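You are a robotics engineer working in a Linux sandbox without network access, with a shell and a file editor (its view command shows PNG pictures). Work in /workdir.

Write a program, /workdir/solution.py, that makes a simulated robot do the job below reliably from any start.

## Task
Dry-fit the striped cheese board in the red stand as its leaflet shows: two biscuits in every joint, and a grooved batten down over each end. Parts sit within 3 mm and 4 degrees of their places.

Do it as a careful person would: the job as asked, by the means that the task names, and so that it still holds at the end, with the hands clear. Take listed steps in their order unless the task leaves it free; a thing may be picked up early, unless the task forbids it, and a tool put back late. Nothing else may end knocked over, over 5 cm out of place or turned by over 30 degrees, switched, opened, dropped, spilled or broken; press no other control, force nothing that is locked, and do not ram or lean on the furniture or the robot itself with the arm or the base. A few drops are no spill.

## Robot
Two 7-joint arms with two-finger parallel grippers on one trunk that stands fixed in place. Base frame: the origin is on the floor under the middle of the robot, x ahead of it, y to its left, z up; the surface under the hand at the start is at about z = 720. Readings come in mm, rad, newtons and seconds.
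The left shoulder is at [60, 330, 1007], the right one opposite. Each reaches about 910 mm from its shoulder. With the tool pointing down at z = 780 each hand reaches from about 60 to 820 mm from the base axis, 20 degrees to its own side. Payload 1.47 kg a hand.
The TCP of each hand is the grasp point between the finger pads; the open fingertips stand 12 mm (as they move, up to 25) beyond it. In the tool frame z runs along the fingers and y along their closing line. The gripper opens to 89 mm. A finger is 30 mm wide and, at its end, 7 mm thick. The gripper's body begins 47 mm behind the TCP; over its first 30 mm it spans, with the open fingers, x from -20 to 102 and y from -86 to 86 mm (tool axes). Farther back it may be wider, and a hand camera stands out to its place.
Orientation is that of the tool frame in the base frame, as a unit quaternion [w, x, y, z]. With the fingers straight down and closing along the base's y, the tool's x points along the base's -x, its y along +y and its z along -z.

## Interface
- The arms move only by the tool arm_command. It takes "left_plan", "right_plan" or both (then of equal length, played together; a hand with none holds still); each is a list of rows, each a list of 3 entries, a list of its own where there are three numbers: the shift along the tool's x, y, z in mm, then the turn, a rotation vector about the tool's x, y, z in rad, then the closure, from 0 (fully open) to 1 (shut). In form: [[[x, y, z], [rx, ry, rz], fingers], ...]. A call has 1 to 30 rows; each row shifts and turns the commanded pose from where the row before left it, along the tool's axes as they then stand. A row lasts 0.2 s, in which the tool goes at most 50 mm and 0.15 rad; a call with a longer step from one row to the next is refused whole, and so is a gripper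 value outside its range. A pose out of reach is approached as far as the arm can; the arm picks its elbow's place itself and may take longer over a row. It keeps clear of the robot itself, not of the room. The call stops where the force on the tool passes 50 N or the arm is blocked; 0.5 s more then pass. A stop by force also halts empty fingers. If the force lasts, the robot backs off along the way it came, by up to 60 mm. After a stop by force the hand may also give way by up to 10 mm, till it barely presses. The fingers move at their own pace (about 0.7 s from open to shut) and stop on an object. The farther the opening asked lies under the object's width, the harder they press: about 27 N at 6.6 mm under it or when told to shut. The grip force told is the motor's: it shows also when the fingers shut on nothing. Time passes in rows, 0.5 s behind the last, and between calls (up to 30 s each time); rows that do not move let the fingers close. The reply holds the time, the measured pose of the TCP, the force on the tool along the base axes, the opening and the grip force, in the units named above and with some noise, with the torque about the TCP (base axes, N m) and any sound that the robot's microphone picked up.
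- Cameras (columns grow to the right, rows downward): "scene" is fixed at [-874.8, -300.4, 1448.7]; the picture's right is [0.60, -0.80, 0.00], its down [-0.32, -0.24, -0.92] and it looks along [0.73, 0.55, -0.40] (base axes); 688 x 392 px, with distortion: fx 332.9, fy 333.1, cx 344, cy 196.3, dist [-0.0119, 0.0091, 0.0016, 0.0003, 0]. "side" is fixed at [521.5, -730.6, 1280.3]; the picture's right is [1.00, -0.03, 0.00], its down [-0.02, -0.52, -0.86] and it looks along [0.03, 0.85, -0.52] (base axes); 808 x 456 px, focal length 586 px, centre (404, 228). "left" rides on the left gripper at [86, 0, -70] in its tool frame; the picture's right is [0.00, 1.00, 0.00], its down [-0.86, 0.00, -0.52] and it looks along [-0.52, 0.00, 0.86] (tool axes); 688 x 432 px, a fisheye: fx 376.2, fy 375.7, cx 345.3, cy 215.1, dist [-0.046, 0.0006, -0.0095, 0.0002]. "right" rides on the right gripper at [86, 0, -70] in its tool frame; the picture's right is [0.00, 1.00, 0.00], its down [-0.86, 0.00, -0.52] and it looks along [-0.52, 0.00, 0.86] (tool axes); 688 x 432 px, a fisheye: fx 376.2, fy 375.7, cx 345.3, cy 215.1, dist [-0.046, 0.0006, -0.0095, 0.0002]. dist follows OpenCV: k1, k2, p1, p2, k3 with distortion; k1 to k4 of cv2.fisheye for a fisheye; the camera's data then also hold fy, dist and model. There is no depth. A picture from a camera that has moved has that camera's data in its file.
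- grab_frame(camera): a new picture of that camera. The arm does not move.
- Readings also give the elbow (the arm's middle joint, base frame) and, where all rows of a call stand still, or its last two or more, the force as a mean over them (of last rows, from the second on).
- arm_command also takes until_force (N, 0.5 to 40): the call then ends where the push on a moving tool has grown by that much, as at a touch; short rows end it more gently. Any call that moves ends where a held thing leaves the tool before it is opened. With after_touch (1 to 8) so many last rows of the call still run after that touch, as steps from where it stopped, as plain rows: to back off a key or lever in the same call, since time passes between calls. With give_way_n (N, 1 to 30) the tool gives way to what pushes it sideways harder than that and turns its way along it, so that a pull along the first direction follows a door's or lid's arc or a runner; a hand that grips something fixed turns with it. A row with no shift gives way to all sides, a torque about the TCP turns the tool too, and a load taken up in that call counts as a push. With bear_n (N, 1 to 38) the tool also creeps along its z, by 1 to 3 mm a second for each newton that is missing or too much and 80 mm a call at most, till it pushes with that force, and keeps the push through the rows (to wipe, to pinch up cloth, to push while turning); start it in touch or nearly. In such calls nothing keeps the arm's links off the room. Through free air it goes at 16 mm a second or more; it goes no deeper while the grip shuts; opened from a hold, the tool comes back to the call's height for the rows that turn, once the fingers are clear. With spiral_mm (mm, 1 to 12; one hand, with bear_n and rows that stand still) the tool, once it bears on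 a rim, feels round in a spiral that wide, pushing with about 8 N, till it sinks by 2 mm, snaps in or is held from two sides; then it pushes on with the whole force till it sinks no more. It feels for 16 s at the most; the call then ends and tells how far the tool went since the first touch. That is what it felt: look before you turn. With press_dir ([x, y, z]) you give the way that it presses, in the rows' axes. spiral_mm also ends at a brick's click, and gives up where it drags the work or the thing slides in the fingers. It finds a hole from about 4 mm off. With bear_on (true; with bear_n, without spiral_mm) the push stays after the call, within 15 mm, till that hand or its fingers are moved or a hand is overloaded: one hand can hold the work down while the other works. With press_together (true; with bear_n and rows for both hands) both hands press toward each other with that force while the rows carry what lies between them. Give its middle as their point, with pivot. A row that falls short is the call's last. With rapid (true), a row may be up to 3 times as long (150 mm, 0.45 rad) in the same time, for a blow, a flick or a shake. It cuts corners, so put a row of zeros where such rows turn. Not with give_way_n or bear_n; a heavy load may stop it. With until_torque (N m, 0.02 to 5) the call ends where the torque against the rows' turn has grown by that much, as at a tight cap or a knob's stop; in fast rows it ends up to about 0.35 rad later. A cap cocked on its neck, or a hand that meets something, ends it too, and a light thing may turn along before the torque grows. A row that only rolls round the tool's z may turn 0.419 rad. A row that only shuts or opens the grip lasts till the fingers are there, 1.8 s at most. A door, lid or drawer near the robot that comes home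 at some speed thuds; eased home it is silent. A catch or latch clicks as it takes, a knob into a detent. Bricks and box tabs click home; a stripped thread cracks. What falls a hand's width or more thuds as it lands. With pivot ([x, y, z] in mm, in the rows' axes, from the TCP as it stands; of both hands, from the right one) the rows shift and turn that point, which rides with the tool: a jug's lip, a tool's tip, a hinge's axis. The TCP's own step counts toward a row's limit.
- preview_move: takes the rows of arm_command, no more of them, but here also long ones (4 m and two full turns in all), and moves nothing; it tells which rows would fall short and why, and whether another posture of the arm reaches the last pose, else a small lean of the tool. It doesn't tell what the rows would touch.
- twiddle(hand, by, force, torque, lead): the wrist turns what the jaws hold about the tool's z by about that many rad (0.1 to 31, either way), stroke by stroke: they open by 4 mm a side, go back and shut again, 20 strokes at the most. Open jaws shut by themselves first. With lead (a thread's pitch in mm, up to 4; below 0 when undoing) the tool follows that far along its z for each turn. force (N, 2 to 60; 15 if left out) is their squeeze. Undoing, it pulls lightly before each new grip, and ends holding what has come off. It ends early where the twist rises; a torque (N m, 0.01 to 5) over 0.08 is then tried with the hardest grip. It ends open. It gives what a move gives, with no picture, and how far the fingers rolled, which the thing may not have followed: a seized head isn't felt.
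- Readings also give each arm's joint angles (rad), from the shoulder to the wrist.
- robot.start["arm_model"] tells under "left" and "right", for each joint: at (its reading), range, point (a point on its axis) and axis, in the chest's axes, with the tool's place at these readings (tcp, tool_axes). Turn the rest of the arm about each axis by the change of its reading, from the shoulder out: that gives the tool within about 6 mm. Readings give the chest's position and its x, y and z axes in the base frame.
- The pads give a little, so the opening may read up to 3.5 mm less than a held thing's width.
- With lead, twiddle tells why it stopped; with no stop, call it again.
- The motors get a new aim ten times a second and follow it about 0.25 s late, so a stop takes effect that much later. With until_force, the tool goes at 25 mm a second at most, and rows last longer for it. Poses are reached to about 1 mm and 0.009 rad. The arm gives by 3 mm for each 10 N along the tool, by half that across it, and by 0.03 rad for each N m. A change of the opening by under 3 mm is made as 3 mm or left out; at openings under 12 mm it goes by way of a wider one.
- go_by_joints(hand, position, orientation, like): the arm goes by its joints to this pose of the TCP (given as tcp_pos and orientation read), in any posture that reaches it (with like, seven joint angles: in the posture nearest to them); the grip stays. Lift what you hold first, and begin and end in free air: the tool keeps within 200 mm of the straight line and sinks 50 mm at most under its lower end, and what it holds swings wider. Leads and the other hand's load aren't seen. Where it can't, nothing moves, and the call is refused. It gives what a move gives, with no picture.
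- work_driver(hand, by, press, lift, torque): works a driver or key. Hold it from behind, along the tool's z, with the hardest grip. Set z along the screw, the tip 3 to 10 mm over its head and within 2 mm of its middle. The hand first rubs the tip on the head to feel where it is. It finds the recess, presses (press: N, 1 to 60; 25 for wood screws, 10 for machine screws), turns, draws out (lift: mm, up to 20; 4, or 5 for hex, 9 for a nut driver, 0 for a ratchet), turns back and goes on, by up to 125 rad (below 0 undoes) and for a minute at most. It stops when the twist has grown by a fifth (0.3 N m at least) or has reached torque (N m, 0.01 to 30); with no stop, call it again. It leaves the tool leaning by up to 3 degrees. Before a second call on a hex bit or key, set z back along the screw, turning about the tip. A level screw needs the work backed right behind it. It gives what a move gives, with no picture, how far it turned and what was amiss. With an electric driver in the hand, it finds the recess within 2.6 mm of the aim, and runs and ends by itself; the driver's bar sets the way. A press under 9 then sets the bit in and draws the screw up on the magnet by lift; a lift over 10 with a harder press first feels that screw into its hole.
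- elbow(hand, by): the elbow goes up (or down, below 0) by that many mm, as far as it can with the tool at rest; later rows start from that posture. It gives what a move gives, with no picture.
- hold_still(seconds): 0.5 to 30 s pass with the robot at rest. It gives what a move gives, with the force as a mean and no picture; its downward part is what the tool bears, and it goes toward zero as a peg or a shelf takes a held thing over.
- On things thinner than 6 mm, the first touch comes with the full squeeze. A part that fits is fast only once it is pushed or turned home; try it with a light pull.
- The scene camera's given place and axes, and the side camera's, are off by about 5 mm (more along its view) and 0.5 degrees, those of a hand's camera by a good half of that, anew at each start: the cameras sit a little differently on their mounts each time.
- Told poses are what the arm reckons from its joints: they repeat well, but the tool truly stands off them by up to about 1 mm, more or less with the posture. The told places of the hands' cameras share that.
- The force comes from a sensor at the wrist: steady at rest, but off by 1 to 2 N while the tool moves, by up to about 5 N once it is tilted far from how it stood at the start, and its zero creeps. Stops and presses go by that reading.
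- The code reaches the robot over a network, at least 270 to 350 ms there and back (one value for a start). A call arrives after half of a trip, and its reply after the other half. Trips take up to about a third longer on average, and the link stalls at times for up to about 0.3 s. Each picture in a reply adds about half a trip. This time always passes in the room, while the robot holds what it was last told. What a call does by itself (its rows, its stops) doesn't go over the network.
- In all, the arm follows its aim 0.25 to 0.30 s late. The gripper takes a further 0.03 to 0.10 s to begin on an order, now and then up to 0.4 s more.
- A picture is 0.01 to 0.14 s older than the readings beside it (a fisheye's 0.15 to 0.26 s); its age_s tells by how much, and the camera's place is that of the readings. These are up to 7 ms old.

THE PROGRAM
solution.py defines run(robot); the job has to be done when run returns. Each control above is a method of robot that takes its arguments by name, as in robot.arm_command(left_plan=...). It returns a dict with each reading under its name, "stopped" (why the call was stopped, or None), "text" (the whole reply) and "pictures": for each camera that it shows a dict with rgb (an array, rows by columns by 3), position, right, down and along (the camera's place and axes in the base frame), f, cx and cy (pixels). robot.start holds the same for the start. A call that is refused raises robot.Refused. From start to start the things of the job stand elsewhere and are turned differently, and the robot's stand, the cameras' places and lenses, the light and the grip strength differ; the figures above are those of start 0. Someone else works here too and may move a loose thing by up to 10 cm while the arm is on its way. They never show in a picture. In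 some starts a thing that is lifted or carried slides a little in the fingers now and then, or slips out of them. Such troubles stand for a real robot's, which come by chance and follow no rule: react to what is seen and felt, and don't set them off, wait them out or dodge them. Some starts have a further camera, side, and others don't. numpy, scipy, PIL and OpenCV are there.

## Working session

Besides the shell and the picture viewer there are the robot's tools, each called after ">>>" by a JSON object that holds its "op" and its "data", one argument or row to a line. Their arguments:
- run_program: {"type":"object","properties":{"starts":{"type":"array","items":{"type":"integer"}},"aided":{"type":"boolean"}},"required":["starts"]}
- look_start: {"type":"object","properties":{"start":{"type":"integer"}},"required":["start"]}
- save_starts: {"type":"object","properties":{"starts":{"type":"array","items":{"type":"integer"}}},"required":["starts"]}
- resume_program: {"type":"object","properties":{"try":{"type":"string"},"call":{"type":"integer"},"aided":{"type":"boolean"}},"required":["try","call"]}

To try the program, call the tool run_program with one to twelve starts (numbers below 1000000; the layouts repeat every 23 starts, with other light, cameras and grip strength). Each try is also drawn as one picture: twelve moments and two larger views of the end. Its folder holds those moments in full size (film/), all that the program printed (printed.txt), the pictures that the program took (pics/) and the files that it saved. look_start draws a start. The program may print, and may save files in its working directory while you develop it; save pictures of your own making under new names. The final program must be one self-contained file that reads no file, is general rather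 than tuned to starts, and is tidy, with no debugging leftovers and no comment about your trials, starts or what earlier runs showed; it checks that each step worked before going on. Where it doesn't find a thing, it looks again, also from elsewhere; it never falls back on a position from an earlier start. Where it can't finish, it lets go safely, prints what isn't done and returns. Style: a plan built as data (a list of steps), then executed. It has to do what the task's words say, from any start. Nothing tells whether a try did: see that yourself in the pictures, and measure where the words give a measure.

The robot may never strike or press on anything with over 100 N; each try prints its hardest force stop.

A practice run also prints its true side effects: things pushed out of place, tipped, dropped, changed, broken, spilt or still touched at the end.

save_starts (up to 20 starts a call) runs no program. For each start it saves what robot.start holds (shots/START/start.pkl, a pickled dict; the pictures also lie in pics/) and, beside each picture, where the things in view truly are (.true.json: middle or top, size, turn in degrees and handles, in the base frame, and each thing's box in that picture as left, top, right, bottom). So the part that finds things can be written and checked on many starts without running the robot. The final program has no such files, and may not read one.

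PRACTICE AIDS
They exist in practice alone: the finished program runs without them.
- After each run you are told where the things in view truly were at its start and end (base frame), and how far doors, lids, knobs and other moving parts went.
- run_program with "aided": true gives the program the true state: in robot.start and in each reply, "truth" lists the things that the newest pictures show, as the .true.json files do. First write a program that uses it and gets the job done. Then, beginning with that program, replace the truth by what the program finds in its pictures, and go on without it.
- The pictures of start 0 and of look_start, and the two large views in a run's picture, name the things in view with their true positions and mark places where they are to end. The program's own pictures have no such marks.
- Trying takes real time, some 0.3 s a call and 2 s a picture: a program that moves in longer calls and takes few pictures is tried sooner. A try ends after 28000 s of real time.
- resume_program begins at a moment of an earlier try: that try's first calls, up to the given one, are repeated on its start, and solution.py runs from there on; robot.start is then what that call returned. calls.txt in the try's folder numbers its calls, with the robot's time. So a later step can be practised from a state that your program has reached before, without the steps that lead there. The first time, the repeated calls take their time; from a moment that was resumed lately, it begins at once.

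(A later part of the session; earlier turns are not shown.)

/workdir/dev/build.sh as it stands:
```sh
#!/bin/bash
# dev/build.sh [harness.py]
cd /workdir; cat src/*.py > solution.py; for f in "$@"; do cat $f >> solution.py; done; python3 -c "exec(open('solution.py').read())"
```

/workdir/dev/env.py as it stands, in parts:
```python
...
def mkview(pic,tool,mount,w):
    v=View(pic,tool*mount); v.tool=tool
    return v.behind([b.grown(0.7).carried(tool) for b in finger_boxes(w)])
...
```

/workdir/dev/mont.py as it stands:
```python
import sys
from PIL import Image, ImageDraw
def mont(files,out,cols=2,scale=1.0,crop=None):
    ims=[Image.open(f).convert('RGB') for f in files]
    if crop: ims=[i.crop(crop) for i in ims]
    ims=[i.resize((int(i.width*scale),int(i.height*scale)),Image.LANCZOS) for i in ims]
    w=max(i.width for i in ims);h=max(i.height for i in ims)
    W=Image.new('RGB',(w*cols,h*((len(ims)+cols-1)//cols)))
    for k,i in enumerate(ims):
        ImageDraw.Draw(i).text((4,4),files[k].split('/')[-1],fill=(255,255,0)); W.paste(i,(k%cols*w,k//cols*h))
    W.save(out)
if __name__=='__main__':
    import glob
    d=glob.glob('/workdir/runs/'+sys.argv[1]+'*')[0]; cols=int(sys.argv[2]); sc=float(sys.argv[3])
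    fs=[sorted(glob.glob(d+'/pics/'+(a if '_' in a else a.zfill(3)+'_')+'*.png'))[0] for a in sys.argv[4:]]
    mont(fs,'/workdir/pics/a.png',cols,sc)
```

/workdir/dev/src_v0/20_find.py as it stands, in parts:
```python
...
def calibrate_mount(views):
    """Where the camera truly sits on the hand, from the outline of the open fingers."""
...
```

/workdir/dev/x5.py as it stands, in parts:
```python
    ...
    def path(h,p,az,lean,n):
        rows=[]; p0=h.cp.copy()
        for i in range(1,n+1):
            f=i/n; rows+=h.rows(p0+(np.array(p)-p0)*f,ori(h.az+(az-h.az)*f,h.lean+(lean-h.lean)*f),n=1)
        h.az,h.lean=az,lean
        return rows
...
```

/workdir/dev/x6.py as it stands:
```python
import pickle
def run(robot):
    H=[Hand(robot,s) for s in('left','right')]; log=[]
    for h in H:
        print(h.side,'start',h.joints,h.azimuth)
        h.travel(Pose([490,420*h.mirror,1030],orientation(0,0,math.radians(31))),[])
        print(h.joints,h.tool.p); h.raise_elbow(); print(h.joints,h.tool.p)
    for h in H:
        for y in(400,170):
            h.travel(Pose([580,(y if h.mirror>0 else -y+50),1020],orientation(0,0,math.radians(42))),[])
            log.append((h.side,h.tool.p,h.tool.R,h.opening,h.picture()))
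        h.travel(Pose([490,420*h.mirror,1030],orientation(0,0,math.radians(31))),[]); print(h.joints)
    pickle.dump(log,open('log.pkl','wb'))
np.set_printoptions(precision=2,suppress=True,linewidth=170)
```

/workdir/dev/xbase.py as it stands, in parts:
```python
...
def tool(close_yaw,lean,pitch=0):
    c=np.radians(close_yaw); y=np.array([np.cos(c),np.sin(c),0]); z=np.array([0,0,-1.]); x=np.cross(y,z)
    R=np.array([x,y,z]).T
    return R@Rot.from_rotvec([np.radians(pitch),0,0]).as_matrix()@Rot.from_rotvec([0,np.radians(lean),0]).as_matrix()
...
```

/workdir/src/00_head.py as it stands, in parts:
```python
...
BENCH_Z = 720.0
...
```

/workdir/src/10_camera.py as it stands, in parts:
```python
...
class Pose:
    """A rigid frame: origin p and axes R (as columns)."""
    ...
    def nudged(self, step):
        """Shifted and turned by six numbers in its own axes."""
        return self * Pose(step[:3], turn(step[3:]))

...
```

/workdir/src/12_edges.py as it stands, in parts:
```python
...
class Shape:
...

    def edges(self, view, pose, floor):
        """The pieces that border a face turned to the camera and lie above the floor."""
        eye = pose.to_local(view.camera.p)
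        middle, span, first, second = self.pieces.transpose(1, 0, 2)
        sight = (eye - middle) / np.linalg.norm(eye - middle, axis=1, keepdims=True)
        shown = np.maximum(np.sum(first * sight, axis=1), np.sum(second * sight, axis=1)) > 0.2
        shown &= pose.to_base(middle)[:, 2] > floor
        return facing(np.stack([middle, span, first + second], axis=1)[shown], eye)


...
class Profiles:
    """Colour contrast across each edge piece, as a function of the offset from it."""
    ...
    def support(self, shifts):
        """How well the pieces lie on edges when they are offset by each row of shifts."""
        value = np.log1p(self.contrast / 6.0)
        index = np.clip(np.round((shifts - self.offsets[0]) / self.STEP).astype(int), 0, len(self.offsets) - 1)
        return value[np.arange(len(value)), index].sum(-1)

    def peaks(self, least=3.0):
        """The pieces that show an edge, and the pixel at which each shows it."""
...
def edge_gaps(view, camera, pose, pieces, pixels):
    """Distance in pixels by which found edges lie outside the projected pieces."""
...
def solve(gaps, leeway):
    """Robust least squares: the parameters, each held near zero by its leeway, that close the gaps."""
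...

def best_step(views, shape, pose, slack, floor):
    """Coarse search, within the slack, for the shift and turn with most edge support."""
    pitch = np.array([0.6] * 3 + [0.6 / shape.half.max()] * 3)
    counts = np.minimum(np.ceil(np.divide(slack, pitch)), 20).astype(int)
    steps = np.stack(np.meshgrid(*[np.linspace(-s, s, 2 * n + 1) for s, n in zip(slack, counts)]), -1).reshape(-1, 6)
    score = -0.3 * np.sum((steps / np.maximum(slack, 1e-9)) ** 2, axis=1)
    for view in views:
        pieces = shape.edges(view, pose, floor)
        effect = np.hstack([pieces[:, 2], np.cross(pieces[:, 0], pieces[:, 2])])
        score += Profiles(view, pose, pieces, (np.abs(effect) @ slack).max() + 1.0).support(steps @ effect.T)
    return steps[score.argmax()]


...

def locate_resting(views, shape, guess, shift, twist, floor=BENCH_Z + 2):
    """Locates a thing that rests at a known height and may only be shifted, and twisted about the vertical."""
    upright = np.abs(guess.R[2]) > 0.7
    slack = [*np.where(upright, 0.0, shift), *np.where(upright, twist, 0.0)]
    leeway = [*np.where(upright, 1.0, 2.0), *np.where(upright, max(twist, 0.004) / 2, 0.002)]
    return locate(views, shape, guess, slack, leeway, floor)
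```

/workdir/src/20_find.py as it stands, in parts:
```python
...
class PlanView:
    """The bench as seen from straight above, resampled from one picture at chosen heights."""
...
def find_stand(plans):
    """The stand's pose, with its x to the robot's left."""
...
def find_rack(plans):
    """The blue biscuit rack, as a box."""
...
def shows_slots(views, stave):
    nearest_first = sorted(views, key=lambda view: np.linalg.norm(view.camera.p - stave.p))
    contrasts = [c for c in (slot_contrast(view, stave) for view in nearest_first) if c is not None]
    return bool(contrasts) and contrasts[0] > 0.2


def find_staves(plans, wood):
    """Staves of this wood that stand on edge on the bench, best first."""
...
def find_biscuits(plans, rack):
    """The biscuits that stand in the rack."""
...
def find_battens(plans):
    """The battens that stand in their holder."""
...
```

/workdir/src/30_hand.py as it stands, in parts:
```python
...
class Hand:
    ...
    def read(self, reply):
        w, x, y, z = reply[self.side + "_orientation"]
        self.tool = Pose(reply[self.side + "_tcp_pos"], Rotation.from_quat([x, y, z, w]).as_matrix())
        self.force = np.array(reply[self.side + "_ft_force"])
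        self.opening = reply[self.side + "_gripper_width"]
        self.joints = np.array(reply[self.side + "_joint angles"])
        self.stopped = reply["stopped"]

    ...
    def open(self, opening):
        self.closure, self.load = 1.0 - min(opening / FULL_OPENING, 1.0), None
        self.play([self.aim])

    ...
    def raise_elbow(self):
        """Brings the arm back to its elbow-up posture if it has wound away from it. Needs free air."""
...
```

>>> {"op": "run_program", "data": {
  "starts": [0,1,3,5,10,11,13,14,15,17,18,19]
}}

```text
start 0: the program ran to its end; ended at 29 s after 12 calls; force stops 0; side effects: none; picture: runs/009_start0/film.png
truly, at the start (base frame, mm): 
truly, at the end (base frame, mm): 
left start [ 1.27 -0.45 -0.87  2.11 -0.35  1.35 -2.61] -3.1415926535897936
[ 0.21 -0.54 -0.43  2.53 -0.18  0.58 -0.1 ] [ 490.   419.8 1029.5]
[ 0.21 -0.54 -0.43  2.53 -0.18  0.58 -0.1 ] [ 490.   419.8 1029.5]
right start [ 1.78 -0.8  -1.21  1.99 -0.74  1.52 -2.39] 3.1395926542564596
[ 0.46 -0.62 -0.65  2.52 -0.44  0.62  0.09] [ 489.5 -420.  1029.7]
[ 0.46 -0.62 -0.65  2.52 -0.44  0.62  0.09] [ 489.5 -420.  1029.7]
[ 0.22 -0.54 -0.44  2.53 -0.19  0.58 -0.1 ]
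[ 0.48 -0.62 -0.68  2.51 -0.46  0.64  0.1 ]

start 1: the program ran to its end; ended at 29 s after 12 calls; force stops 0; side effects: none; picture: runs/009_start1/film.png
truly, at the start (base frame, mm): tongued walnut stave middle [799.0, 2.0, 737.0], turned 96.0 degrees; tongued maple stave middle [618.0, 210.0, 737.0], turned 177.0 degrees; tongued cherry stave middle [594.0, -41.0, 737.0], turned -108.0 degrees; tongued maple stave middle [505.0, -53.0, 737.0], turned -95.0 degrees; tongued walnut stave middle [764.0, 288.0, 737.0], turned 12.0 degrees; oval beech biscuit middle [549.0, -246.0, 737.0], turned -90.0 degrees; oval beech biscuit middle [593.0, -246.0, 737.0], turned -90.0 degrees; oval beech biscuit middle [637.0, -246.0, 737.0], turned -90.0 degrees; oval beech biscuit middle [681.0, -246.0, 737.0], turned -90.0 degrees; oval beech biscuit middle [549.0, -334.0, 737.0], turned -90.0 degrees; oval beech biscuit middle [593.0, -334.0, 737.0], turned -90.0 degrees; oval beech biscuit middle [637.0, -334.0, 737.0], turned -90.0 degrees; oval beech biscuit middle [681.0, -334.0, 737.0], turned -90.0 degrees; grooved oak batten middle [730.0, -360.0, 811.0], turned -90.0 degrees; grooved oak batten middle [800.0, -360.0, 811.0], turned -90.0 degrees; brown mailer left inner wall middle [625.0, -654.0, 721.0], turned to 0.0 degrees (shut 90.0, open 0.0)
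truly, at the end (base frame, mm): tongued walnut stave middle [799.0, 2.0, 737.0], turned 96.0 degrees; tongued maple stave middle [618.0, 210.0, 737.0], turned 177.0 degrees; tongued cherry stave middle [594.0, -41.0, 737.0], turned -108.0 degrees; tongued maple stave middle [505.0, -53.0, 737.0], turned -95.0 degrees; tongued walnut stave middle [764.0, 288.0, 737.0], turned 12.0 degrees; oval beech biscuit middle [549.0, -246.0, 737.0], turned -90.0 degrees; oval beech biscuit middle [593.0, -246.0, 737.0], turned -90.0 degrees; oval beech biscuit middle [637.0, -246.0, 737.0], turned -90.0 degrees; oval beech biscuit middle [681.0, -246.0, 737.0], turned -90.0 degrees; oval beech biscuit middle [549.0, -334.0, 737.0], turned -90.0 degrees; oval beech biscuit middle [593.0, -334.0, 737.0], turned -90.0 degrees; oval beech biscuit middle [637.0, -334.0, 737.0], turned -90.0 degrees; oval beech biscuit middle [681.0, -334.0, 737.0], turned -90.0 degrees; grooved oak batten middle [730.0, -360.0, 811.0], turned -90.0 degrees; grooved oak batten middle [800.0, -360.0, 811.0], turned -90.0 degrees; brown mailer left inner wall middle [625.0, -654.0, 721.0], turned to 0.0 degrees (shut 90.0, open 0.0)
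truly, parts that move: brown mailer left inner wall turns from 90 (shut) to 0 (open) degrees: 0 at the start, 0 to 0 on the way, 0 at the end
left start [ 0.5  -0.07  0.02  2.06  0.    1.15 -2.62] -3.1415926535897936
[-0.23 -0.49 -0.02  2.52  0.21  0.59 -0.39] [ 489.5  420.2 1030.1]
[-0.23 -0.49 -0.02  2.52  0.21  0.59 -0.39] [ 489.5  420.2 1030.1]
right start [-1.76 -0.35  1.48  1.96  0.37  1.24  2.73] -3.139592662256411
[-0.48 -0.5   0.22  2.52  0.41  0.62 -0.53] [ 489.4 -420.  1029.7]
[-0.48 -0.5   0.22  2.52  0.41  0.62 -0.53] [ 489.4 -420.  1029.7]
[-0.2  -0.48 -0.04  2.52  0.19  0.58 -0.37]
[-0.41 -0.49  0.16  2.52  0.36  0.61 -0.5 ]

start 3: the program ran to its end; ended at 29 s after 12 calls; force stops 0; side effects: none; picture: runs/009_start3/film.png
truly, at the start (base frame, mm): 
truly, at the end (base frame, mm): 
left start [ 0.11  0.2   0.51  1.8  -0.1   1.17 -2.49] -3.143592652923126
[-0.52 -0.5   0.26  2.51  0.45  0.63 -0.57] [ 489.6  419.7 1030.5]
[-0.52 -0.5   0.26  2.51  0.45  0.63 -0.57] [ 489.6  419.7 1030.5]
right start [-1.14 -0.7   0.85  2.2   0.51  1.47  2.66] -3.143592654923125
[-0.29 -0.48  0.05  2.52  0.27  0.6  -0.43] [ 490.1 -419.8 1030.3]
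[-0.29 -0.48  0.05  2.52  0.27  0.6  -0.43] [ 490.1 -419.8 1030.3]
[-0.47 -0.5   0.21  2.52  0.41  0.62 -0.54]
[-0.24 -0.48 -0.    2.52  0.23  0.59 -0.41]

start 5: the program ran to its end; ended at 28 s after 12 calls; force stops 0; side effects: none; picture: runs/009_start5/film.png
truly, at the start (base frame, mm): 
truly, at the end (base frame, mm): 
left start [ 1.51 -0.56 -1.14  2.18 -0.53  1.26 -2.53] -3.141592653589793
[ 0.3  -0.56 -0.51  2.52 -0.27  0.59 -0.04] [ 490.2  419.4 1030.2]
[ 0.3  -0.56 -0.51  2.52 -0.27  0.59 -0.04] [ 490.2  419.4 1030.2]
right start [ 1.5  -0.38 -0.88  1.97 -0.3   1.43 -2.44] 3.141592653589793
[ 0.27 -0.55 -0.49  2.52 -0.24  0.59 -0.06] [ 490.  -419.7 1030.3]
[ 0.27 -0.55 -0.49  2.52 -0.24  0.59 -0.06] [ 490.  -419.7 1030.3]
[ 0.3  -0.56 -0.51  2.52 -0.27  0.59 -0.03]
[ 0.28 -0.55 -0.49  2.52 -0.25  0.59 -0.05]

start 10: the program ran to its end; ended at 34 s after 13 calls; force stops 0; side effects: none; picture: runs/009_start10/film.png
truly, at the start (base frame, mm): 
truly, at the end (base frame, mm): 
left start [ 0.7  -0.21 -0.23  2.09 -0.05  1.26 -2.66] -3.1415926535897936
[-0.11 -0.49 -0.13  2.53  0.11  0.58 -0.31] [ 489.6  419.2 1030. ]
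[-0.11 -0.49 -0.13  2.53  0.11  0.58 -0.31] [ 489.6  419.2 1030. ]
right start [-1.08  0.61  1.53  1.78 -0.62  1.38 -2.57] 3.141592653589793
[-2.71  0.6   2.52  2.51 -0.41  0.62  0.07] [ 490.  -420.  1029.7]
[-0.03 -0.5  -0.21  2.53  0.04  0.57 -0.26] [ 489.9 -420.1 1030.3]
[-0.07 -0.5  -0.16  2.53  0.09  0.57 -0.3 ]
[-0.03 -0.5  -0.21  2.53  0.04  0.57 -0.27]

start 11: the program ran to its end; ended at 29 s after 12 calls; force stops 0; side effects: none; picture: runs/009_start11/film.png
truly, at the start (base frame, mm): tongued walnut stave middle [540.0, -73.0, 737.0], turned -85.0 degrees; tongued maple stave middle [543.0, 174.0, 737.0], turned -79.0 degrees; tongued cherry stave middle [642.0, -73.0, 737.0], turned -103.0 degrees; tongued maple stave middle [711.0, 130.0, 737.0], turned -163.0 degrees; tongued walnut stave middle [687.0, 235.0, 737.0], turned 15.0 degrees; oval beech biscuit middle [549.0, -296.0, 737.0], turned -90.0 degrees; oval beech biscuit middle [593.0, -296.0, 737.0], turned -90.0 degrees; oval beech biscuit middle [637.0, -296.0, 737.0], turned -90.0 degrees; oval beech biscuit middle [681.0, -296.0, 737.0], turned -90.0 degrees; oval beech biscuit middle [549.0, -384.0, 737.0], turned -90.0 degrees; oval beech biscuit middle [593.0, -384.0, 737.0], turned -90.0 degrees; oval beech biscuit middle [637.0, -384.0, 737.0], turned -90.0 degrees; oval beech biscuit middle [681.0, -384.0, 737.0], turned -90.0 degrees; grooved oak batten middle [730.0, -410.0, 811.0], turned -90.0 degrees; grooved oak batten middle [800.0, -410.0, 811.0], turned -90.0 degrees
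truly, at the end (base frame, mm): tongued walnut stave middle [540.0, -73.0, 737.0], turned -85.0 degrees; tongued maple stave middle [543.0, 174.0, 737.0], turned -79.0 degrees; tongued cherry stave middle [642.0, -73.0, 737.0], turned -103.0 degrees; tongued maple stave middle [711.0, 130.0, 737.0], turned -163.0 degrees; tongued walnut stave middle [687.0, 235.0, 737.0], turned 15.0 degrees; oval beech biscuit middle [549.0, -296.0, 737.0], turned -90.0 degrees; oval beech biscuit middle [593.0, -296.0, 737.0], turned -90.0 degrees; oval beech biscuit middle [637.0, -296.0, 737.0], turned -90.0 degrees; oval beech biscuit middle [681.0, -296.0, 737.0], turned -90.0 degrees; oval beech biscuit middle [549.0, -384.0, 737.0], turned -90.0 degrees; oval beech biscuit middle [593.0, -384.0, 737.0], turned -90.0 degrees; oval beech biscuit middle [637.0, -384.0, 737.0], turned -90.0 degrees; oval beech biscuit middle [681.0, -384.0, 737.0], turned -90.0 degrees; grooved oak batten middle [730.0, -410.0, 811.0], turned -90.0 degrees; grooved oak batten middle [800.0, -410.0, 811.0], turned -90.0 degrees; brown mailer left inner wall middle [625.0, -704.0, 721.0], turned to 0.0 degrees (shut 90.0, open 0.0)
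truly, parts that move: brown mailer left inner wall turns from 90 (shut) to 0 (open) degrees: 0 at the start, 0 to 0 on the way, 0 at the end
left start [ 0.09  0.07  0.42  1.94 -0.03  1.13 -2.62] -3.141592653589793
[-0.5  -0.5   0.24  2.52  0.44  0.62 -0.55] [ 489.5  420.2 1029.6]
[-0.5  -0.5   0.24  2.52  0.44  0.62 -0.55] [ 489.5  420.2 1029.6]
right start [-1.06 -0.4   0.82  2.02  0.29  1.41  2.81] -3.1415926535897927
[-0.24 -0.48 -0.    2.52  0.22  0.58 -0.4 ] [ 490.6 -419.9 1029.4]
[-0.24 -0.48 -0.    2.52  0.22  0.58 -0.4 ] [ 490.6 -419.9 1029.4]
[-0.46 -0.5   0.2   2.52  0.41  0.61 -0.53]
[-0.21 -0.48 -0.03  2.52  0.2   0.59 -0.38]

start 13: the program ran to its end; ended at 34 s after 13 calls; force stops 0; side effects: none; picture: runs/009_start13/film.png
truly, at the start (base frame, mm): 
truly, at the end (base frame, mm): 
left start [ 2.16 -0.67 -1.64  1.79 -0.69  1.35 -2.46] -3.1415926535897927
[ 0.35 -0.58 -0.56  2.52 -0.33  0.6   0.01] [ 489.   419.9 1029.7]
[ 0.35 -0.58 -0.56  2.52 -0.33  0.6   0.01] [ 489.   419.9 1029.7]
right start [-1.    0.68  1.48  1.79 -0.7   1.35 -2.5 ] 3.141592653589793
[-2.71  0.6   2.51  2.52 -0.41  0.62  0.07] [ 489.8 -419.8 1030.3]
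[-0.03 -0.5  -0.2   2.53  0.04  0.57 -0.26] [ 489.6 -419.9 1030.1]
[ 0.38 -0.59 -0.59  2.52 -0.36  0.61  0.03]
[-0.02 -0.5  -0.22  2.52  0.04  0.58 -0.27]

start 14: the program ran to its end; ended at 29 s after 12 calls; force stops 0; side effects: none; picture: runs/009_start14/film.png
truly, at the start (base frame, mm): tongued walnut stave middle [549.0, 109.0, 737.0], turned -95.0 degrees; tongued maple stave middle [746.0, 366.0, 737.0], turned 170.0 degrees; tongued cherry stave middle [699.0, 171.0, 737.0], turned 1.0 degrees; tongued maple stave middle [695.0, 236.0, 737.0], turned 8.0 degrees; tongued walnut stave middle [687.0, 308.0, 737.0], turned 2.0 degrees; oval beech biscuit middle [549.0, -196.0, 737.0], turned -90.0 degrees; oval beech biscuit middle [593.0, -196.0, 737.0], turned -90.0 degrees; oval beech biscuit middle [637.0, -196.0, 737.0], turned -90.0 degrees; oval beech biscuit middle [681.0, -196.0, 737.0], turned -90.0 degrees; oval beech biscuit middle [549.0, -284.0, 737.0], turned -90.0 degrees; oval beech biscuit middle [593.0, -284.0, 737.0], turned -90.0 degrees; oval beech biscuit middle [637.0, -284.0, 737.0], turned -90.0 degrees; oval beech biscuit middle [681.0, -284.0, 737.0], turned -90.0 degrees; grooved oak batten middle [730.0, -310.0, 811.0], turned -90.0 degrees; grooved oak batten middle [800.0, -310.0, 811.0], turned -90.0 degrees; brown mailer left front ear middle [551.0, -663.0, 721.0], turned to -0.0 degrees (shut 90.0, open 0.0)
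truly, at the end (base frame, mm): tongued walnut stave middle [549.0, 109.0, 737.0], turned -95.0 degrees; tongued maple stave middle [746.0, 366.0, 737.0], turned 170.0 degrees; tongued cherry stave middle [699.0, 171.0, 737.0], turned 1.0 degrees; tongued maple stave middle [695.0, 236.0, 737.0], turned 8.0 degrees; tongued walnut stave middle [687.0, 308.0, 737.0], turned 2.0 degrees; oval beech biscuit middle [549.0, -196.0, 737.0], turned -90.0 degrees; oval beech biscuit middle [593.0, -196.0, 737.0], turned -90.0 degrees; oval beech biscuit middle [637.0, -196.0, 737.0], turned -90.0 degrees; oval beech biscuit middle [681.0, -196.0, 737.0], turned -90.0 degrees; oval beech biscuit middle [549.0, -284.0, 737.0], turned -90.0 degrees; oval beech biscuit middle [593.0, -284.0, 737.0], turned -90.0 degrees; oval beech biscuit middle [637.0, -284.0, 737.0], turned -90.0 degrees; oval beech biscuit middle [681.0, -284.0, 737.0], turned -90.0 degrees; grooved oak batten middle [730.0, -310.0, 811.0], turned -90.0 degrees; grooved oak batten middle [800.0, -310.0, 811.0], turned -90.0 degrees; brown mailer left inner wall middle [625.0, -604.0, 721.0], turned to 0.0 degrees (shut 90.0, open 0.0)
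truly, parts that move: brown mailer left front ear turns from 90 (shut) to 0 (open) degrees: -0 at the start, -0 to -0 on the way, -0 at the end; brown mailer left inner wall turns from 90 (shut) to 0 (open) degrees: 0 at the start, 0 to 0 on the way, 0 at the end
left start [ 0.51 -0.08  0.02  2.    0.    1.22 -2.61] -3.1415926535897927
[-0.22 -0.49 -0.03  2.53  0.21  0.58 -0.39] [ 489.5  419.5 1029.9]
[-0.22 -0.49 -0.03  2.53  0.21  0.58 -0.39] [ 489.5  419.5 1029.9]
right start [-0.37 -0.28 -0.44  2.19 -0.13  1.21  2.39] -3.141592653589793
[ 0.43 -0.6  -0.62  2.52 -0.41  0.62  0.07] [ 489.9 -420.  1030.1]
[ 0.43 -0.6  -0.62  2.52 -0.41  0.62  0.07] [ 489.9 -420.  1030.1]
[-0.19 -0.49 -0.05  2.52  0.19  0.58 -0.38]
[ 0.44 -0.6  -0.64  2.51 -0.42  0.62  0.07]

start 15: the program ran to its end; ended at 28 s after 12 calls; force stops 0; side effects: none; picture: runs/009_start15/film.png
truly, at the start (base frame, mm): 
truly, at the end (base frame, mm): 
left start [ 1.65 -0.45 -1.21  2.05 -0.44  1.29 -2.54] -3.1395946542504674
[ 0.3  -0.56 -0.52  2.52 -0.28  0.59 -0.03] [ 489.9  420.1 1030.2]
[ 0.3  -0.56 -0.52  2.52 -0.28  0.59 -0.03] [ 489.9  420.1 1030.2]
right start [ 1.83 -0.67 -1.26  2.02 -0.65  1.41 -2.37] 3.141592653589793
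[ 0.42 -0.6  -0.62  2.52 -0.4   0.62  0.06] [ 489.8 -419.9 1029.6]
[ 0.42 -0.6  -0.62  2.52 -0.4   0.62  0.06] [ 489.8 -419.9 1029.6]
[ 0.31 -0.56 -0.52  2.52 -0.28  0.59 -0.03]
[ 0.43 -0.61 -0.64  2.52 -0.42  0.62  0.07]

start 17: the program ran to its end; ended at 28 s after 12 calls; force stops 0; side effects: none; picture: runs/009_start17/film.png
truly, at the start (base frame, mm): 
truly, at the end (base frame, mm): 
left start [ 0.69 -0.27 -0.25  2.08 -0.07  1.33 -2.68] -3.1415926535897936
[-0.11 -0.49 -0.13  2.53  0.12  0.57 -0.32] [ 490.3  419.7 1030. ]
[-0.11 -0.49 -0.13  2.53  0.12  0.57 -0.32] [ 490.3  419.7 1030. ]
right start [ 1.43 -0.51 -0.84  2.08 -0.38  1.43 -2.42] 3.1395926522564617
[ 0.27 -0.55 -0.48  2.52 -0.23  0.59 -0.07] [ 490.  -419.3 1029.7]
[ 0.27 -0.55 -0.48  2.52 -0.23  0.59 -0.07] [ 490.  -419.3 1029.7]
[-0.09 -0.49 -0.15  2.52  0.09  0.58 -0.3 ]
[ 0.27 -0.55 -0.48  2.52 -0.23  0.59 -0.07]

start 18: the program ran to its end; ended at 29 s after 12 calls; force stops 0; side effects: none; picture: runs/009_start18/film.png
truly, at the start (base frame, mm): 
truly, at the end (base frame, mm): 
left start [ 0.09  0.18 -0.77  1.76  0.13  1.25  2.43] 3.141592653589793
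[ 0.58 -0.67 -0.75  2.5  -0.57  0.67  0.19] [ 490.   419.6 1030.5]
[ 0.58 -0.67 -0.75  2.5  -0.57  0.67  0.19] [ 490.   419.6 1030.5]
right start [ 1.29 -0.74 -0.75  2.22 -0.48  1.51 -2.42] 3.141592653589793
[ 0.24 -0.55 -0.45  2.53 -0.21  0.58 -0.07] [ 489.5 -419.3 1029.5]
[ 0.24 -0.55 -0.45  2.53 -0.21  0.58 -0.07] [ 489.5 -419.3 1029.5]
[ 0.6  -0.68 -0.77  2.5  -0.6   0.68  0.2 ]
[ 0.24 -0.55 -0.46  2.52 -0.22  0.59 -0.07]

start 19: the program ran to its end; ended at 28 s after 12 calls; force stops 0; side effects: none; picture: runs/009_start19/film.png
truly, at the start (base frame, mm): 
truly, at the end (base frame, mm): 
left start [-0.62  0.15 -0.06  1.85  0.01  1.14  2.46] 3.141592653589793
[ 0.04 -0.5  -0.27  2.52 -0.02  0.58 -0.22] [ 491.   419.9 1030.3]
[ 0.04 -0.5  -0.27  2.52 -0.02  0.58 -0.22] [ 491.   419.9 1030.3]
right start [ 1.39 -0.51 -1.15  2.17 -0.49  1.24 -2.67] 3.141592653589793
[ 0.24 -0.54 -0.45  2.53 -0.21  0.58 -0.08] [ 489.8 -419.9 1029.8]
[ 0.24 -0.54 -0.45  2.53 -0.21  0.58 -0.08] [ 489.8 -419.9 1029.8]
[ 0.04 -0.5  -0.27  2.52 -0.02  0.58 -0.22]
[ 0.24 -0.54 -0.46  2.52 -0.21  0.59 -0.07]
```

```bash
cd /workdir && cat > dev/t9.py <<'E'
exec(open('/workdir/dev/env.py').read())
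def survey(s):
    log=pickle.load(open(f'/workdir/runs/009_start{s}/log.pkl','rb'))
    M={h:calibrate_mount([l[4] for l in log if l[0]==h]) for h in('left','right')}
    return [mkview(p,Pose(a,R),M[h][0],w) for h,a,R,w,p in log],[round(m[1],2) for m in M.values()]
if __name__=='__main__':
  for s in map(int,sys.argv[1:]):
    V,q=survey(s); t=time.time(); plans=[PlanView(v) for v in V]; st=find_stand(plans); rack=find_rack(plans)
    print('==',s,q,'stand',st.p,round(np.degrees(st.yaw),2),'rack',(rack.pose.p-st.p*[0,1,0]).round(),rack.half*2,round(np.degrees(rack.pose.yaw)))
    for w in('walnut','maple','cherry'):
        print('   ',w,'; '.join('%d,%d,%d s%.2f q%.2f %s'%(*p.p[:2],np.degrees(p.yaw),a,b,'S' if shows_slots(V,p) else '-') for _,p,a,b in find_staves(plans,w)))
    y0=round(st.p[1]/50)*50
    B=find_biscuits(plans,rack); tb=np.array([[x,y0-y] for x in(549,593,637,681) for y in(196,284)])
    print('    biscuits',len(B),max([np.linalg.norm(tb-b.pose.p[:2],axis=1).min() for b in B]).round(1),np.degrees(B[0].pose.yaw).round(1), 'battens','; '.join('%.0f,%.0f back %d s%.2f q%.2f'%(p.p[0],p.p[1]-y0,np.degrees(math.atan2(p.R[1,2],p.R[0,2])),a,b) for _,p,a,b in find_battens(plans)),'%.0fs'%(time.time()-t))
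E
(python3 dev/t9.py 0 1 3 5 10 11 > /tmp/a.txt 2>&1 & python3 dev/t9.py 13 14 15 17 18 19 > /tmp/b.txt 2>&1; wait); cat /tmp/a.txt /tmp/b.txt
```

```text
== 0 [np.float64(0.93), np.float64(1.0)] stand [723.61  49.25 730.  ] 90.05 rack [ 615. -239.  726.] [156. 154.  11.] -90
    walnut 690,369,0 s0.85 q0.52 -; 645,319,0 s0.76 q0.48 S; 624,189,21 s0.51 q0.38 S; 875,-33,97 s0.45 q0.29 -
    maple 685,269,0 s0.66 q0.63 S; 658,429,-1 s0.48 q0.69 S; 910,-39,96 s0.42 q0.20 -; 955,-412,90 s0.43 q0.13 -
    cherry 624,189,21 s0.51 q0.41 S; 955,-563,89 s0.38 q0.18 -; 891,-470,88 s0.37 q0.18 -
    biscuits 8 2.2 89.7 battens 729,-310 back -89 s0.92 q0.65; 799,-310 back -93 s0.92 q0.62; 768,600 back -15 s0.57 q0.19; 951,415 back 17 s0.68 q0.00 20s
== 1 [np.float64(1.0), np.float64(1.0)] stand [725.07 -49.44 730.  ] 90.02 rack [ 615. -239.  726.] [156. 154.  11.] -90
    walnut 762,288,12 s0.92 q0.63 -; 798,2,96 s0.92 q0.61 S; 904,-108,92 s0.46 q0.25 -; 874,106,84 s0.34 q0.26 -
    maple 504,-53,85 s0.78 q0.84 S; 618,210,176 s0.79 q0.80 S; 948,105,88 s0.57 q0.16 -; 943,-102,87 s0.49 q0.16 -
    cherry 593,-41,72 s0.63 q0.79 S; 947,561,92 s0.35 q0.12 -
    biscuits 8 2.2 -88.1 battens 731,-310 back -89 s0.88 q0.68; 801,-309 back -89 s0.87 q0.60; 768,696 back 98 s0.56 q0.35; 942,699 back 0 s0.57 q0.00 19s
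Traceback (most recent call last):
  File "/workdir/dev/t9.py", line 8, in <module>
    V,q=survey(s); t=time.time(); plans=[PlanView(v) for v in V]; st=find_stand(plans); rack=find_rack(plans)
                                                                     ~~~~~~~~~~^^^^^^^
  File "sol", line 589, in find_stand
  File "sol", line 359, in locate_resting
  File "sol", line 338, in locate
  File "sol", line 260, in __init__
  File "sol", line 146, in sample
cv2.error: OpenCV(4.12.0) /io/opencv/modules/imgproc/src/imgwarp.cpp:1703: error: (-215:Assertion failed) !_map1.empty() in function 'remap'

== 13 [np.float64(1.0), np.float64(1.0)] stand [724.96  49.81 730.  ] 89.89 rack [ 615. -239.  726.] [158. 154.  11.] -90
    walnut 603,60,124 s0.79 q0.68 S; 718,354,6 s0.81 q0.65 -; 899,17,89 s0.45 q0.27 -; 894,230,78 s0.34 q0.20 -
    maple 653,273,159 s0.72 q0.66 S; 684,420,7 s0.70 q0.58 S; 945,30,90 s0.47 q0.12 -; 951,283,88 s0.46 q0.11 -
    cherry 818,164,74 s0.89 q0.51 S; 954,-563,90 s0.37 q0.18 -; 890,-469,87 s0.36 q0.18 -; 944,561,88 s0.39 q0.04 -
    biscuits 8 2.2 88.9 battens 729,-310 back -88 s0.91 q0.62; 799,-311 back -91 s0.91 q0.61; 940,425 back 4 s0.70 q0.00; 949,601 back -12 s0.58 q0.00 20s
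== 14 [np.float64(0.97), np.float64(1.0)] stand [725.23   0.97 730.  ] 90.01 rack [ 615. -236.  726.] [158. 154.  11.] -90
    walnut 549,110,84 s0.82 q0.80 S; 687,309,1 s0.87 q0.53 -; 698,172,0 s0.35 q0.64 S; 856,-55,79 s0.45 q0.24 -
    maple 695,237,7 s0.74 q0.46 S; 746,367,169 s0.67 q0.52 S; 951,190,92 s0.50 q0.21 -; 956,-472,91 s0.44 q0.10 -
    cherry 699,172,0 s0.66 q0.64 S; 952,568,91 s0.49 q0.04 -; 875,651,-2 s0.40 q0.03 -; 791,566,89 s0.32 q0.04 -
    biscuits 8 4.1 -89.5 battens 730,-309 back -89 s0.94 q0.64; 800,-309 back -80 s0.86 q0.59; 944,418 back -7 s0.61 q0.00; 954,649 back 19 s0.58 q0.00 18s
== 15 [np.float64(1.0), np.float64(1.0)] stand [725.79  99.19 730.  ] 90.04 rack [ 615. -239.  726.] [156. 154.  11.] -90
    walnut 605,380,175 s0.86 q0.56 -; 736,315,166 s0.84 q0.52 S; 920,3,92 s0.47 q0.25 -; 891,202,84 s0.32 q0.27 -
    maple 593,119,78 s0.84 q0.89 S; 702,460,168 s0.75 q0.71 S; 951,24,93 s0.69 q0.16 -; 952,-366,92 s0.47 q0.07 -
    cherry 824,110,91 s0.85 q0.35 S; 951,571,90 s0.45 q0.08 -; 894,-419,90 s0.36 q0.15 -; 861,655,-1 s0.49 q0.00 -
    biscuits 8 1.0 88.9 battens 800,-310 back -90 s0.87 q0.64; 730,-310 back -89 s0.86 q0.62; 760,549 back 77 s0.57 q0.22; 942,552 back -2 s0.56 q0.00 14s
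== 17 [np.float64(0.97), np.float64(0.9)] stand [725.31  50.71 730.  ] 89.85 rack [ 615. -239.  726.] [156. 154.  11.] -90
    walnut 690,406,15 s0.87 q0.55 -; 687,312,178 s0.84 q0.56 S; 907,-36,91 s0.47 q0.25 -; 886,158,81 s0.35 q0.28 -
    maple 692,216,13 s0.76 q0.71 S; 541,267,98 s0.64 q0.67 S; 942,-35,91 s0.62 q0.20 -; 955,-410,92 s0.44 q0.13 -
    cherry 623,25,92 s0.62 q0.79 S; 949,568,90 s0.44 q0.17 -; 951,-562,89 s0.35 q0.16 -; 888,-467,91 s0.35 q0.13 -
    biscuits 8 2.2 -90.0 battens 799,-310 back -94 s0.91 q0.61; 729,-310 back -89 s0.92 q0.58; 757,593 back -68 s0.57 q0.31; 946,600 back -15 s0.58 q0.00 13s
== 18 [np.float64(1.0), np.float64(1.0)] stand [724.83   0.32 730.  ] 90.06 rack [ 615. -238.  726.] [156. 154.  11.] -90
    walnut 674,304,8 s0.88 q0.81 -; 716,246,0 s0.86 q0.72 S; 882,-110,87 s0.47 q0.24 -; 889,106,75 s0.35 q0.19 -
    maple 576,-10,121 s0.79 q0.70 S; 780,370,170 s0.70 q0.72 S; 954,141,93 s0.50 q0.16 -; 953,-465,90 s0.44 q0.10 -
    cherry 729,181,165 s0.75 q0.74 S; 888,-544,89 s0.33 q0.20 -; 950,570,88 s0.40 q0.04 -
    biscuits 8 2.2 89.7 battens 730,-310 back -89 s0.94 q0.65; 800,-310 back -90 s0.88 q0.63; 770,650 back -19 s0.57 q0.24; 943,655 back -5 s0.58 q0.00 12s
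== 19 [np.float64(0.97), np.float64(1.0)] stand [775.18   0.8  730.  ] 90.1 rack [ 665. -240.  726.] [154. 154.  11.] -90
    walnut 650,303,2 s0.82 q0.81 -; 751,256,178 s0.82 q0.64 S; 922,-5,82 s0.41 q0.20 -; 937,179,72 s0.35 q0.19 -
    maple 712,191,163 s0.77 q0.72 S; 697,368,8 s0.70 q0.70 S; 944,-412,91 s0.53 q0.19 -; 955,-17,85 s0.49 q0.10 -
    cherry 619,-32,46 s0.60 q0.69 S; 942,-544,91 s0.52 q0.06 -
    biscuits 8 49.0 -87.3 battens 782,-310 back -101 s0.90 q0.62; 849,-309 back -79 s0.80 q0.58; 928,421 back 5 s0.62 q0.00; 938,652 back 2 s0.57 q0.00 11s
```

```bash
cd /workdir && python3 - <<'E'
s=open('src/12_edges.py').read()
s=s.replace('''    def edges(self, view, pose, floor):
        """The pieces that border a face turned to the camera and lie above the floor."""
''','''    def edges(self, view, pose, floor):
        """The pieces that border a face turned to the camera and lie above the floor."""
''')
a=s.index('def best_step'); b=s.index('def locate_resting')
s=s[:a]+'''def best_step(sights, pose, slack, size):
    """Coarse search, within the slack, for the shift and turn with most edge support."""
    counts = np.minimum(np.ceil(slack / np.repeat([0.6, 0.6 / size], 3)), 20).astype(int)
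    steps = np.stack(np.meshgrid(*[np.linspace(-s, s, 2 * n + 1) for s, n in zip(slack, counts)]), -1).reshape(-1, 6)
    score = -0.3 * np.sum((steps / np.maximum(slack, 1e-9)) ** 2, axis=1)
    for view, pieces in sights:
        effect = np.hstack([pieces[:, 2], np.cross(pieces[:, 0], pieces[:, 2])])
        score += Profiles(view, pose, pieces, (np.abs(effect) @ slack).max() + 1.0).support(steps @ effect.T)
    return steps[score.argmax()]


def locate(views, shape, guess, slack, leeway, floor=BENCH_Z + 2):
    """Moves a guessed pose onto the edges seen.

    Slack is how far to search and leeway how far the guess is trusted, as shifts and turns in its own axes.
    Returns the pose and the share of the edges in sight that were found, lengthwise or crosswise, whichever is less.
    """
    def sights(pose):
        pairs = [(view, shape.edges(view, pose, floor)) for view in views]
        return [(view, pieces) for view, pieces in pairs if len(pieces)]

    slack = np.array(slack, float)
    step = best_step(sights(guess), guess, slack, shape.half.max())
    for reach in (1.5, 1.2, 0.9):
        pose, searched = guess.nudged(step), step * (slack > 0)
        profiles = [Profiles(view, pose, pieces, reach) for view, pieces in sights(pose)]
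        found = [(profile.view, *profile.peaks()) for profile in profiles]
        if not found:
            return guess, 0.0

        def gaps(x):
            moved = guess.nudged(searched + x[:6])
            return np.concatenate([edge_gaps(view, view.camera, moved, pieces, pixels) - x[6]
                                   for view, pieces, pixels in found])

        change = solve(gaps, [*leeway, 0.2])
        step = searched + change[:6]
    matched = np.concatenate([pieces for _, pieces, _ in found])[np.abs(gaps(change)) < 1.2]
    in_sight = np.concatenate([profile.in_sight() for profile in profiles])
    counts = [np.bincount(np.abs(pieces[:, 1, 0]) > 1e-6, minlength=2) for pieces in (matched, in_sight)]
    return guess.nudged(step), float(np.min(counts[0] / np.maximum(counts[1], 1)))


'''+s[b:]
open('src/12_edges.py','w').write(s)
s=open('dev/x6.py').read()
s=s.replace("        print(h.side,'start',h.joints,h.azimuth)\n","").replace("print(h.joints,h.tool.p); h.raise_elbow(); print(h.joints,h.tool.p)","h.raise_elbow()").replace("; print(h.joints)","")
open('dev/x6.py','w').write(s)
E
dev/build.sh dev/x6.py; (python3 dev/t9.py 3 5 > /tmp/a.txt 2>&1 & python3 dev/t9.py 10 11 > /tmp/b.txt 2>&1; wait); cat /tmp/a.txt /tmp/b.txt | cut -c1-150
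```

```text
Traceback (most recent call last):
  File "/workdir/dev/t9.py", line 9, in <module>
    print('==',s,q,'stand',st.p,round(np.degrees(st.yaw),2),'rack',(rack.pose.p-st.p*[0,1,0]).round(),rack.half*2,round(np.degrees(rack.pose.yaw)))
                           ^^^^
AttributeError: 'NoneType' object has no attribute 'p'
== 10 [np.float64(1.0), np.float64(1.0)] stand [724.8    0.78 730.  ] 90.12 rack [ 615. -239.  726.] [156. 154.  11.] -90
    walnut 658,302,5 s0.89 q0.75 -; 681,213,25 s0.82 q0.77 S; 915,-20,88 s0.47 q0.29 -; 899,181,81 s0.37 q0.19 -
    maple 573,43,60 s0.81 q0.75 S; 677,362,9 s0.76 q0.71 S; 951,-11,90 s0.80 q0.23 -; 955,-469,92 s0.44 q0.12 -
    cherry 819,41,63 s0.85 q0.71 S; 948,564,90 s0.35 q0.10 -; 893,-550,90 s0.33 q0.12 -
    biscuits 8 2.2 -89.2 battens 730,-310 back -89 s0.93 q0.63; 800,-310 back -90 s0.88 q0.65; 770,648 back -19 s0.58 q0.23; 941,651 back 0 s0.57 q0.0
== 11 [np.float64(1.0), np.float64(1.0)] stand [724.93 -99.93 730.  ] 90.06 rack [ 615. -239.  726.] [158. 154.  11.] -90
    walnut 686,233,15 s0.90 q0.77 -; 539,-73,94 s0.83 q0.76 S; 917,-123,88 s0.47 q0.19 -; 899,85,82 s0.34 q0.31 -
    maple 710,129,17 s0.80 q0.79 S; 542,173,101 s0.76 q0.77 S; 951,-111,90 s0.78 q0.20 -; 948,139,92 s0.43 q0.12 -
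    cherry 642,-72,77 s0.70 q0.72 S; 945,566,87 s0.50 q0.07 -; 868,651,-2 s0.50 q0.01 -; 953,406,90 s0.43 q0.03 -
    biscuits 8 2.2 -89.6 battens 799,-309 back -90 s0.76 q0.72; 729,-309 back -89 s0.78 q0.65; 764,741 back -137 s0.58 q0.28; 942,430 back -4 s0.58 q0
```

>>> {"op": "run_program", "data": {
  "starts": [20]
}}

```text
start 20: the program ran to its end; ended at 29 s after 12 calls; force stops 0; side effects: none; picture: runs/010_start20/film.png
truly, at the start (base frame, mm): 
truly, at the end (base frame, mm):
```

```bash
cd /workdir && ls runs/009_start19/pics; python3 -c "
import sys; sys.path.insert(0,'dev')
from mont import mont; import glob
mont([f for f in sorted(glob.glob('runs/009_start19/pics/*.png')) if '/000' not in f],'pics/a.png',2,1.0)"
```

```text
000_left.json
000_left.png
000_right.json
000_right.png
000_scene.json
000_scene.png
000_side.json
000_side.png
006_left.json
006_left.png
008_left.json
008_left.png
012_right.json
012_right.png
015_right.json
015_right.png
```

View /workdir/pics/a.png

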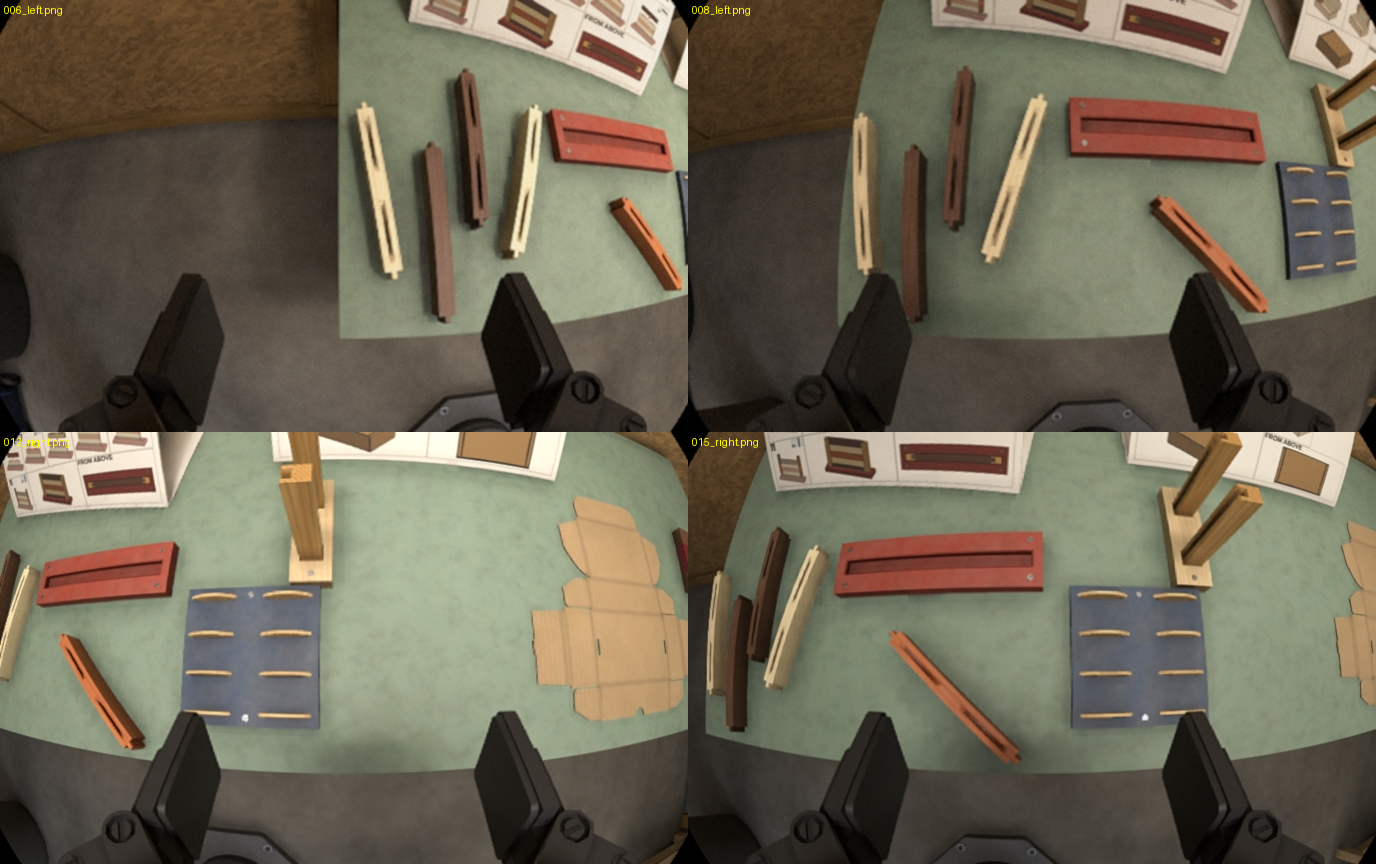

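```bash
cd /workdir && mv runs/010_start20 runs/009_start20; (python3 dev/t9.py 5 > /tmp/a.txt 2>&1 & python3 dev/t9.py 20 > /tmp/b.txt 2>&1; wait); cat /tmp/a.txt /tmp/b.txt | cut -c1-150; python3 -c "
import sys; sys.path.insert(0,'dev')
from mont import mont; import glob
mont([f for f in sorted(glob.glob('runs/009_start3/pics/*.png')) if '/000' not in f],'pics/a.png',2,1.0)"
```

```text
== 5 [np.float64(0.97), np.float64(1.0)] stand [725.03  49.41 730.  ] 90.23 rack [ 615. -239.  726.] [156. 154.  11.] -90
    walnut 684,313,0 s0.84 q0.68 S; 679,386,16 s0.83 q0.68 -; 906,2,90 s0.47 q0.27 -; 885,205,81 s0.35 q0.26 -
    maple 587,151,48 s0.79 q0.71 S; 954,212,91 s0.48 q0.32 -; 942,14,92 s0.58 q0.21 -; 688,266,174 s0.66 q0.13 S
    cherry 793,116,89 s0.83 q0.61 S; 956,-563,88 s0.38 q0.21 -; 893,-472,87 s0.36 q0.15 -; 947,566,90 s0.31 q0.08 -
    biscuits 8 2.2 -89.6 battens 730,-310 back -88 s0.92 q0.68; 800,-310 back -90 s0.89 q0.67; 926,413 back 11 s0.68 q0.00; 945,597 back -12 s0.58 q0.
Traceback (most recent call last):
  File "/workdir/dev/t9.py", line 9, in <module>
    print('==',s,q,'stand',st.p,round(np.degrees(st.yaw),2),'rack',(rack.pose.p-st.p*[0,1,0]).round(),rack.half*2,round(np.degrees(rack.pose.yaw)))
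                           ^^^^
AttributeError: 'NoneType' object has no attribute 'p'
```

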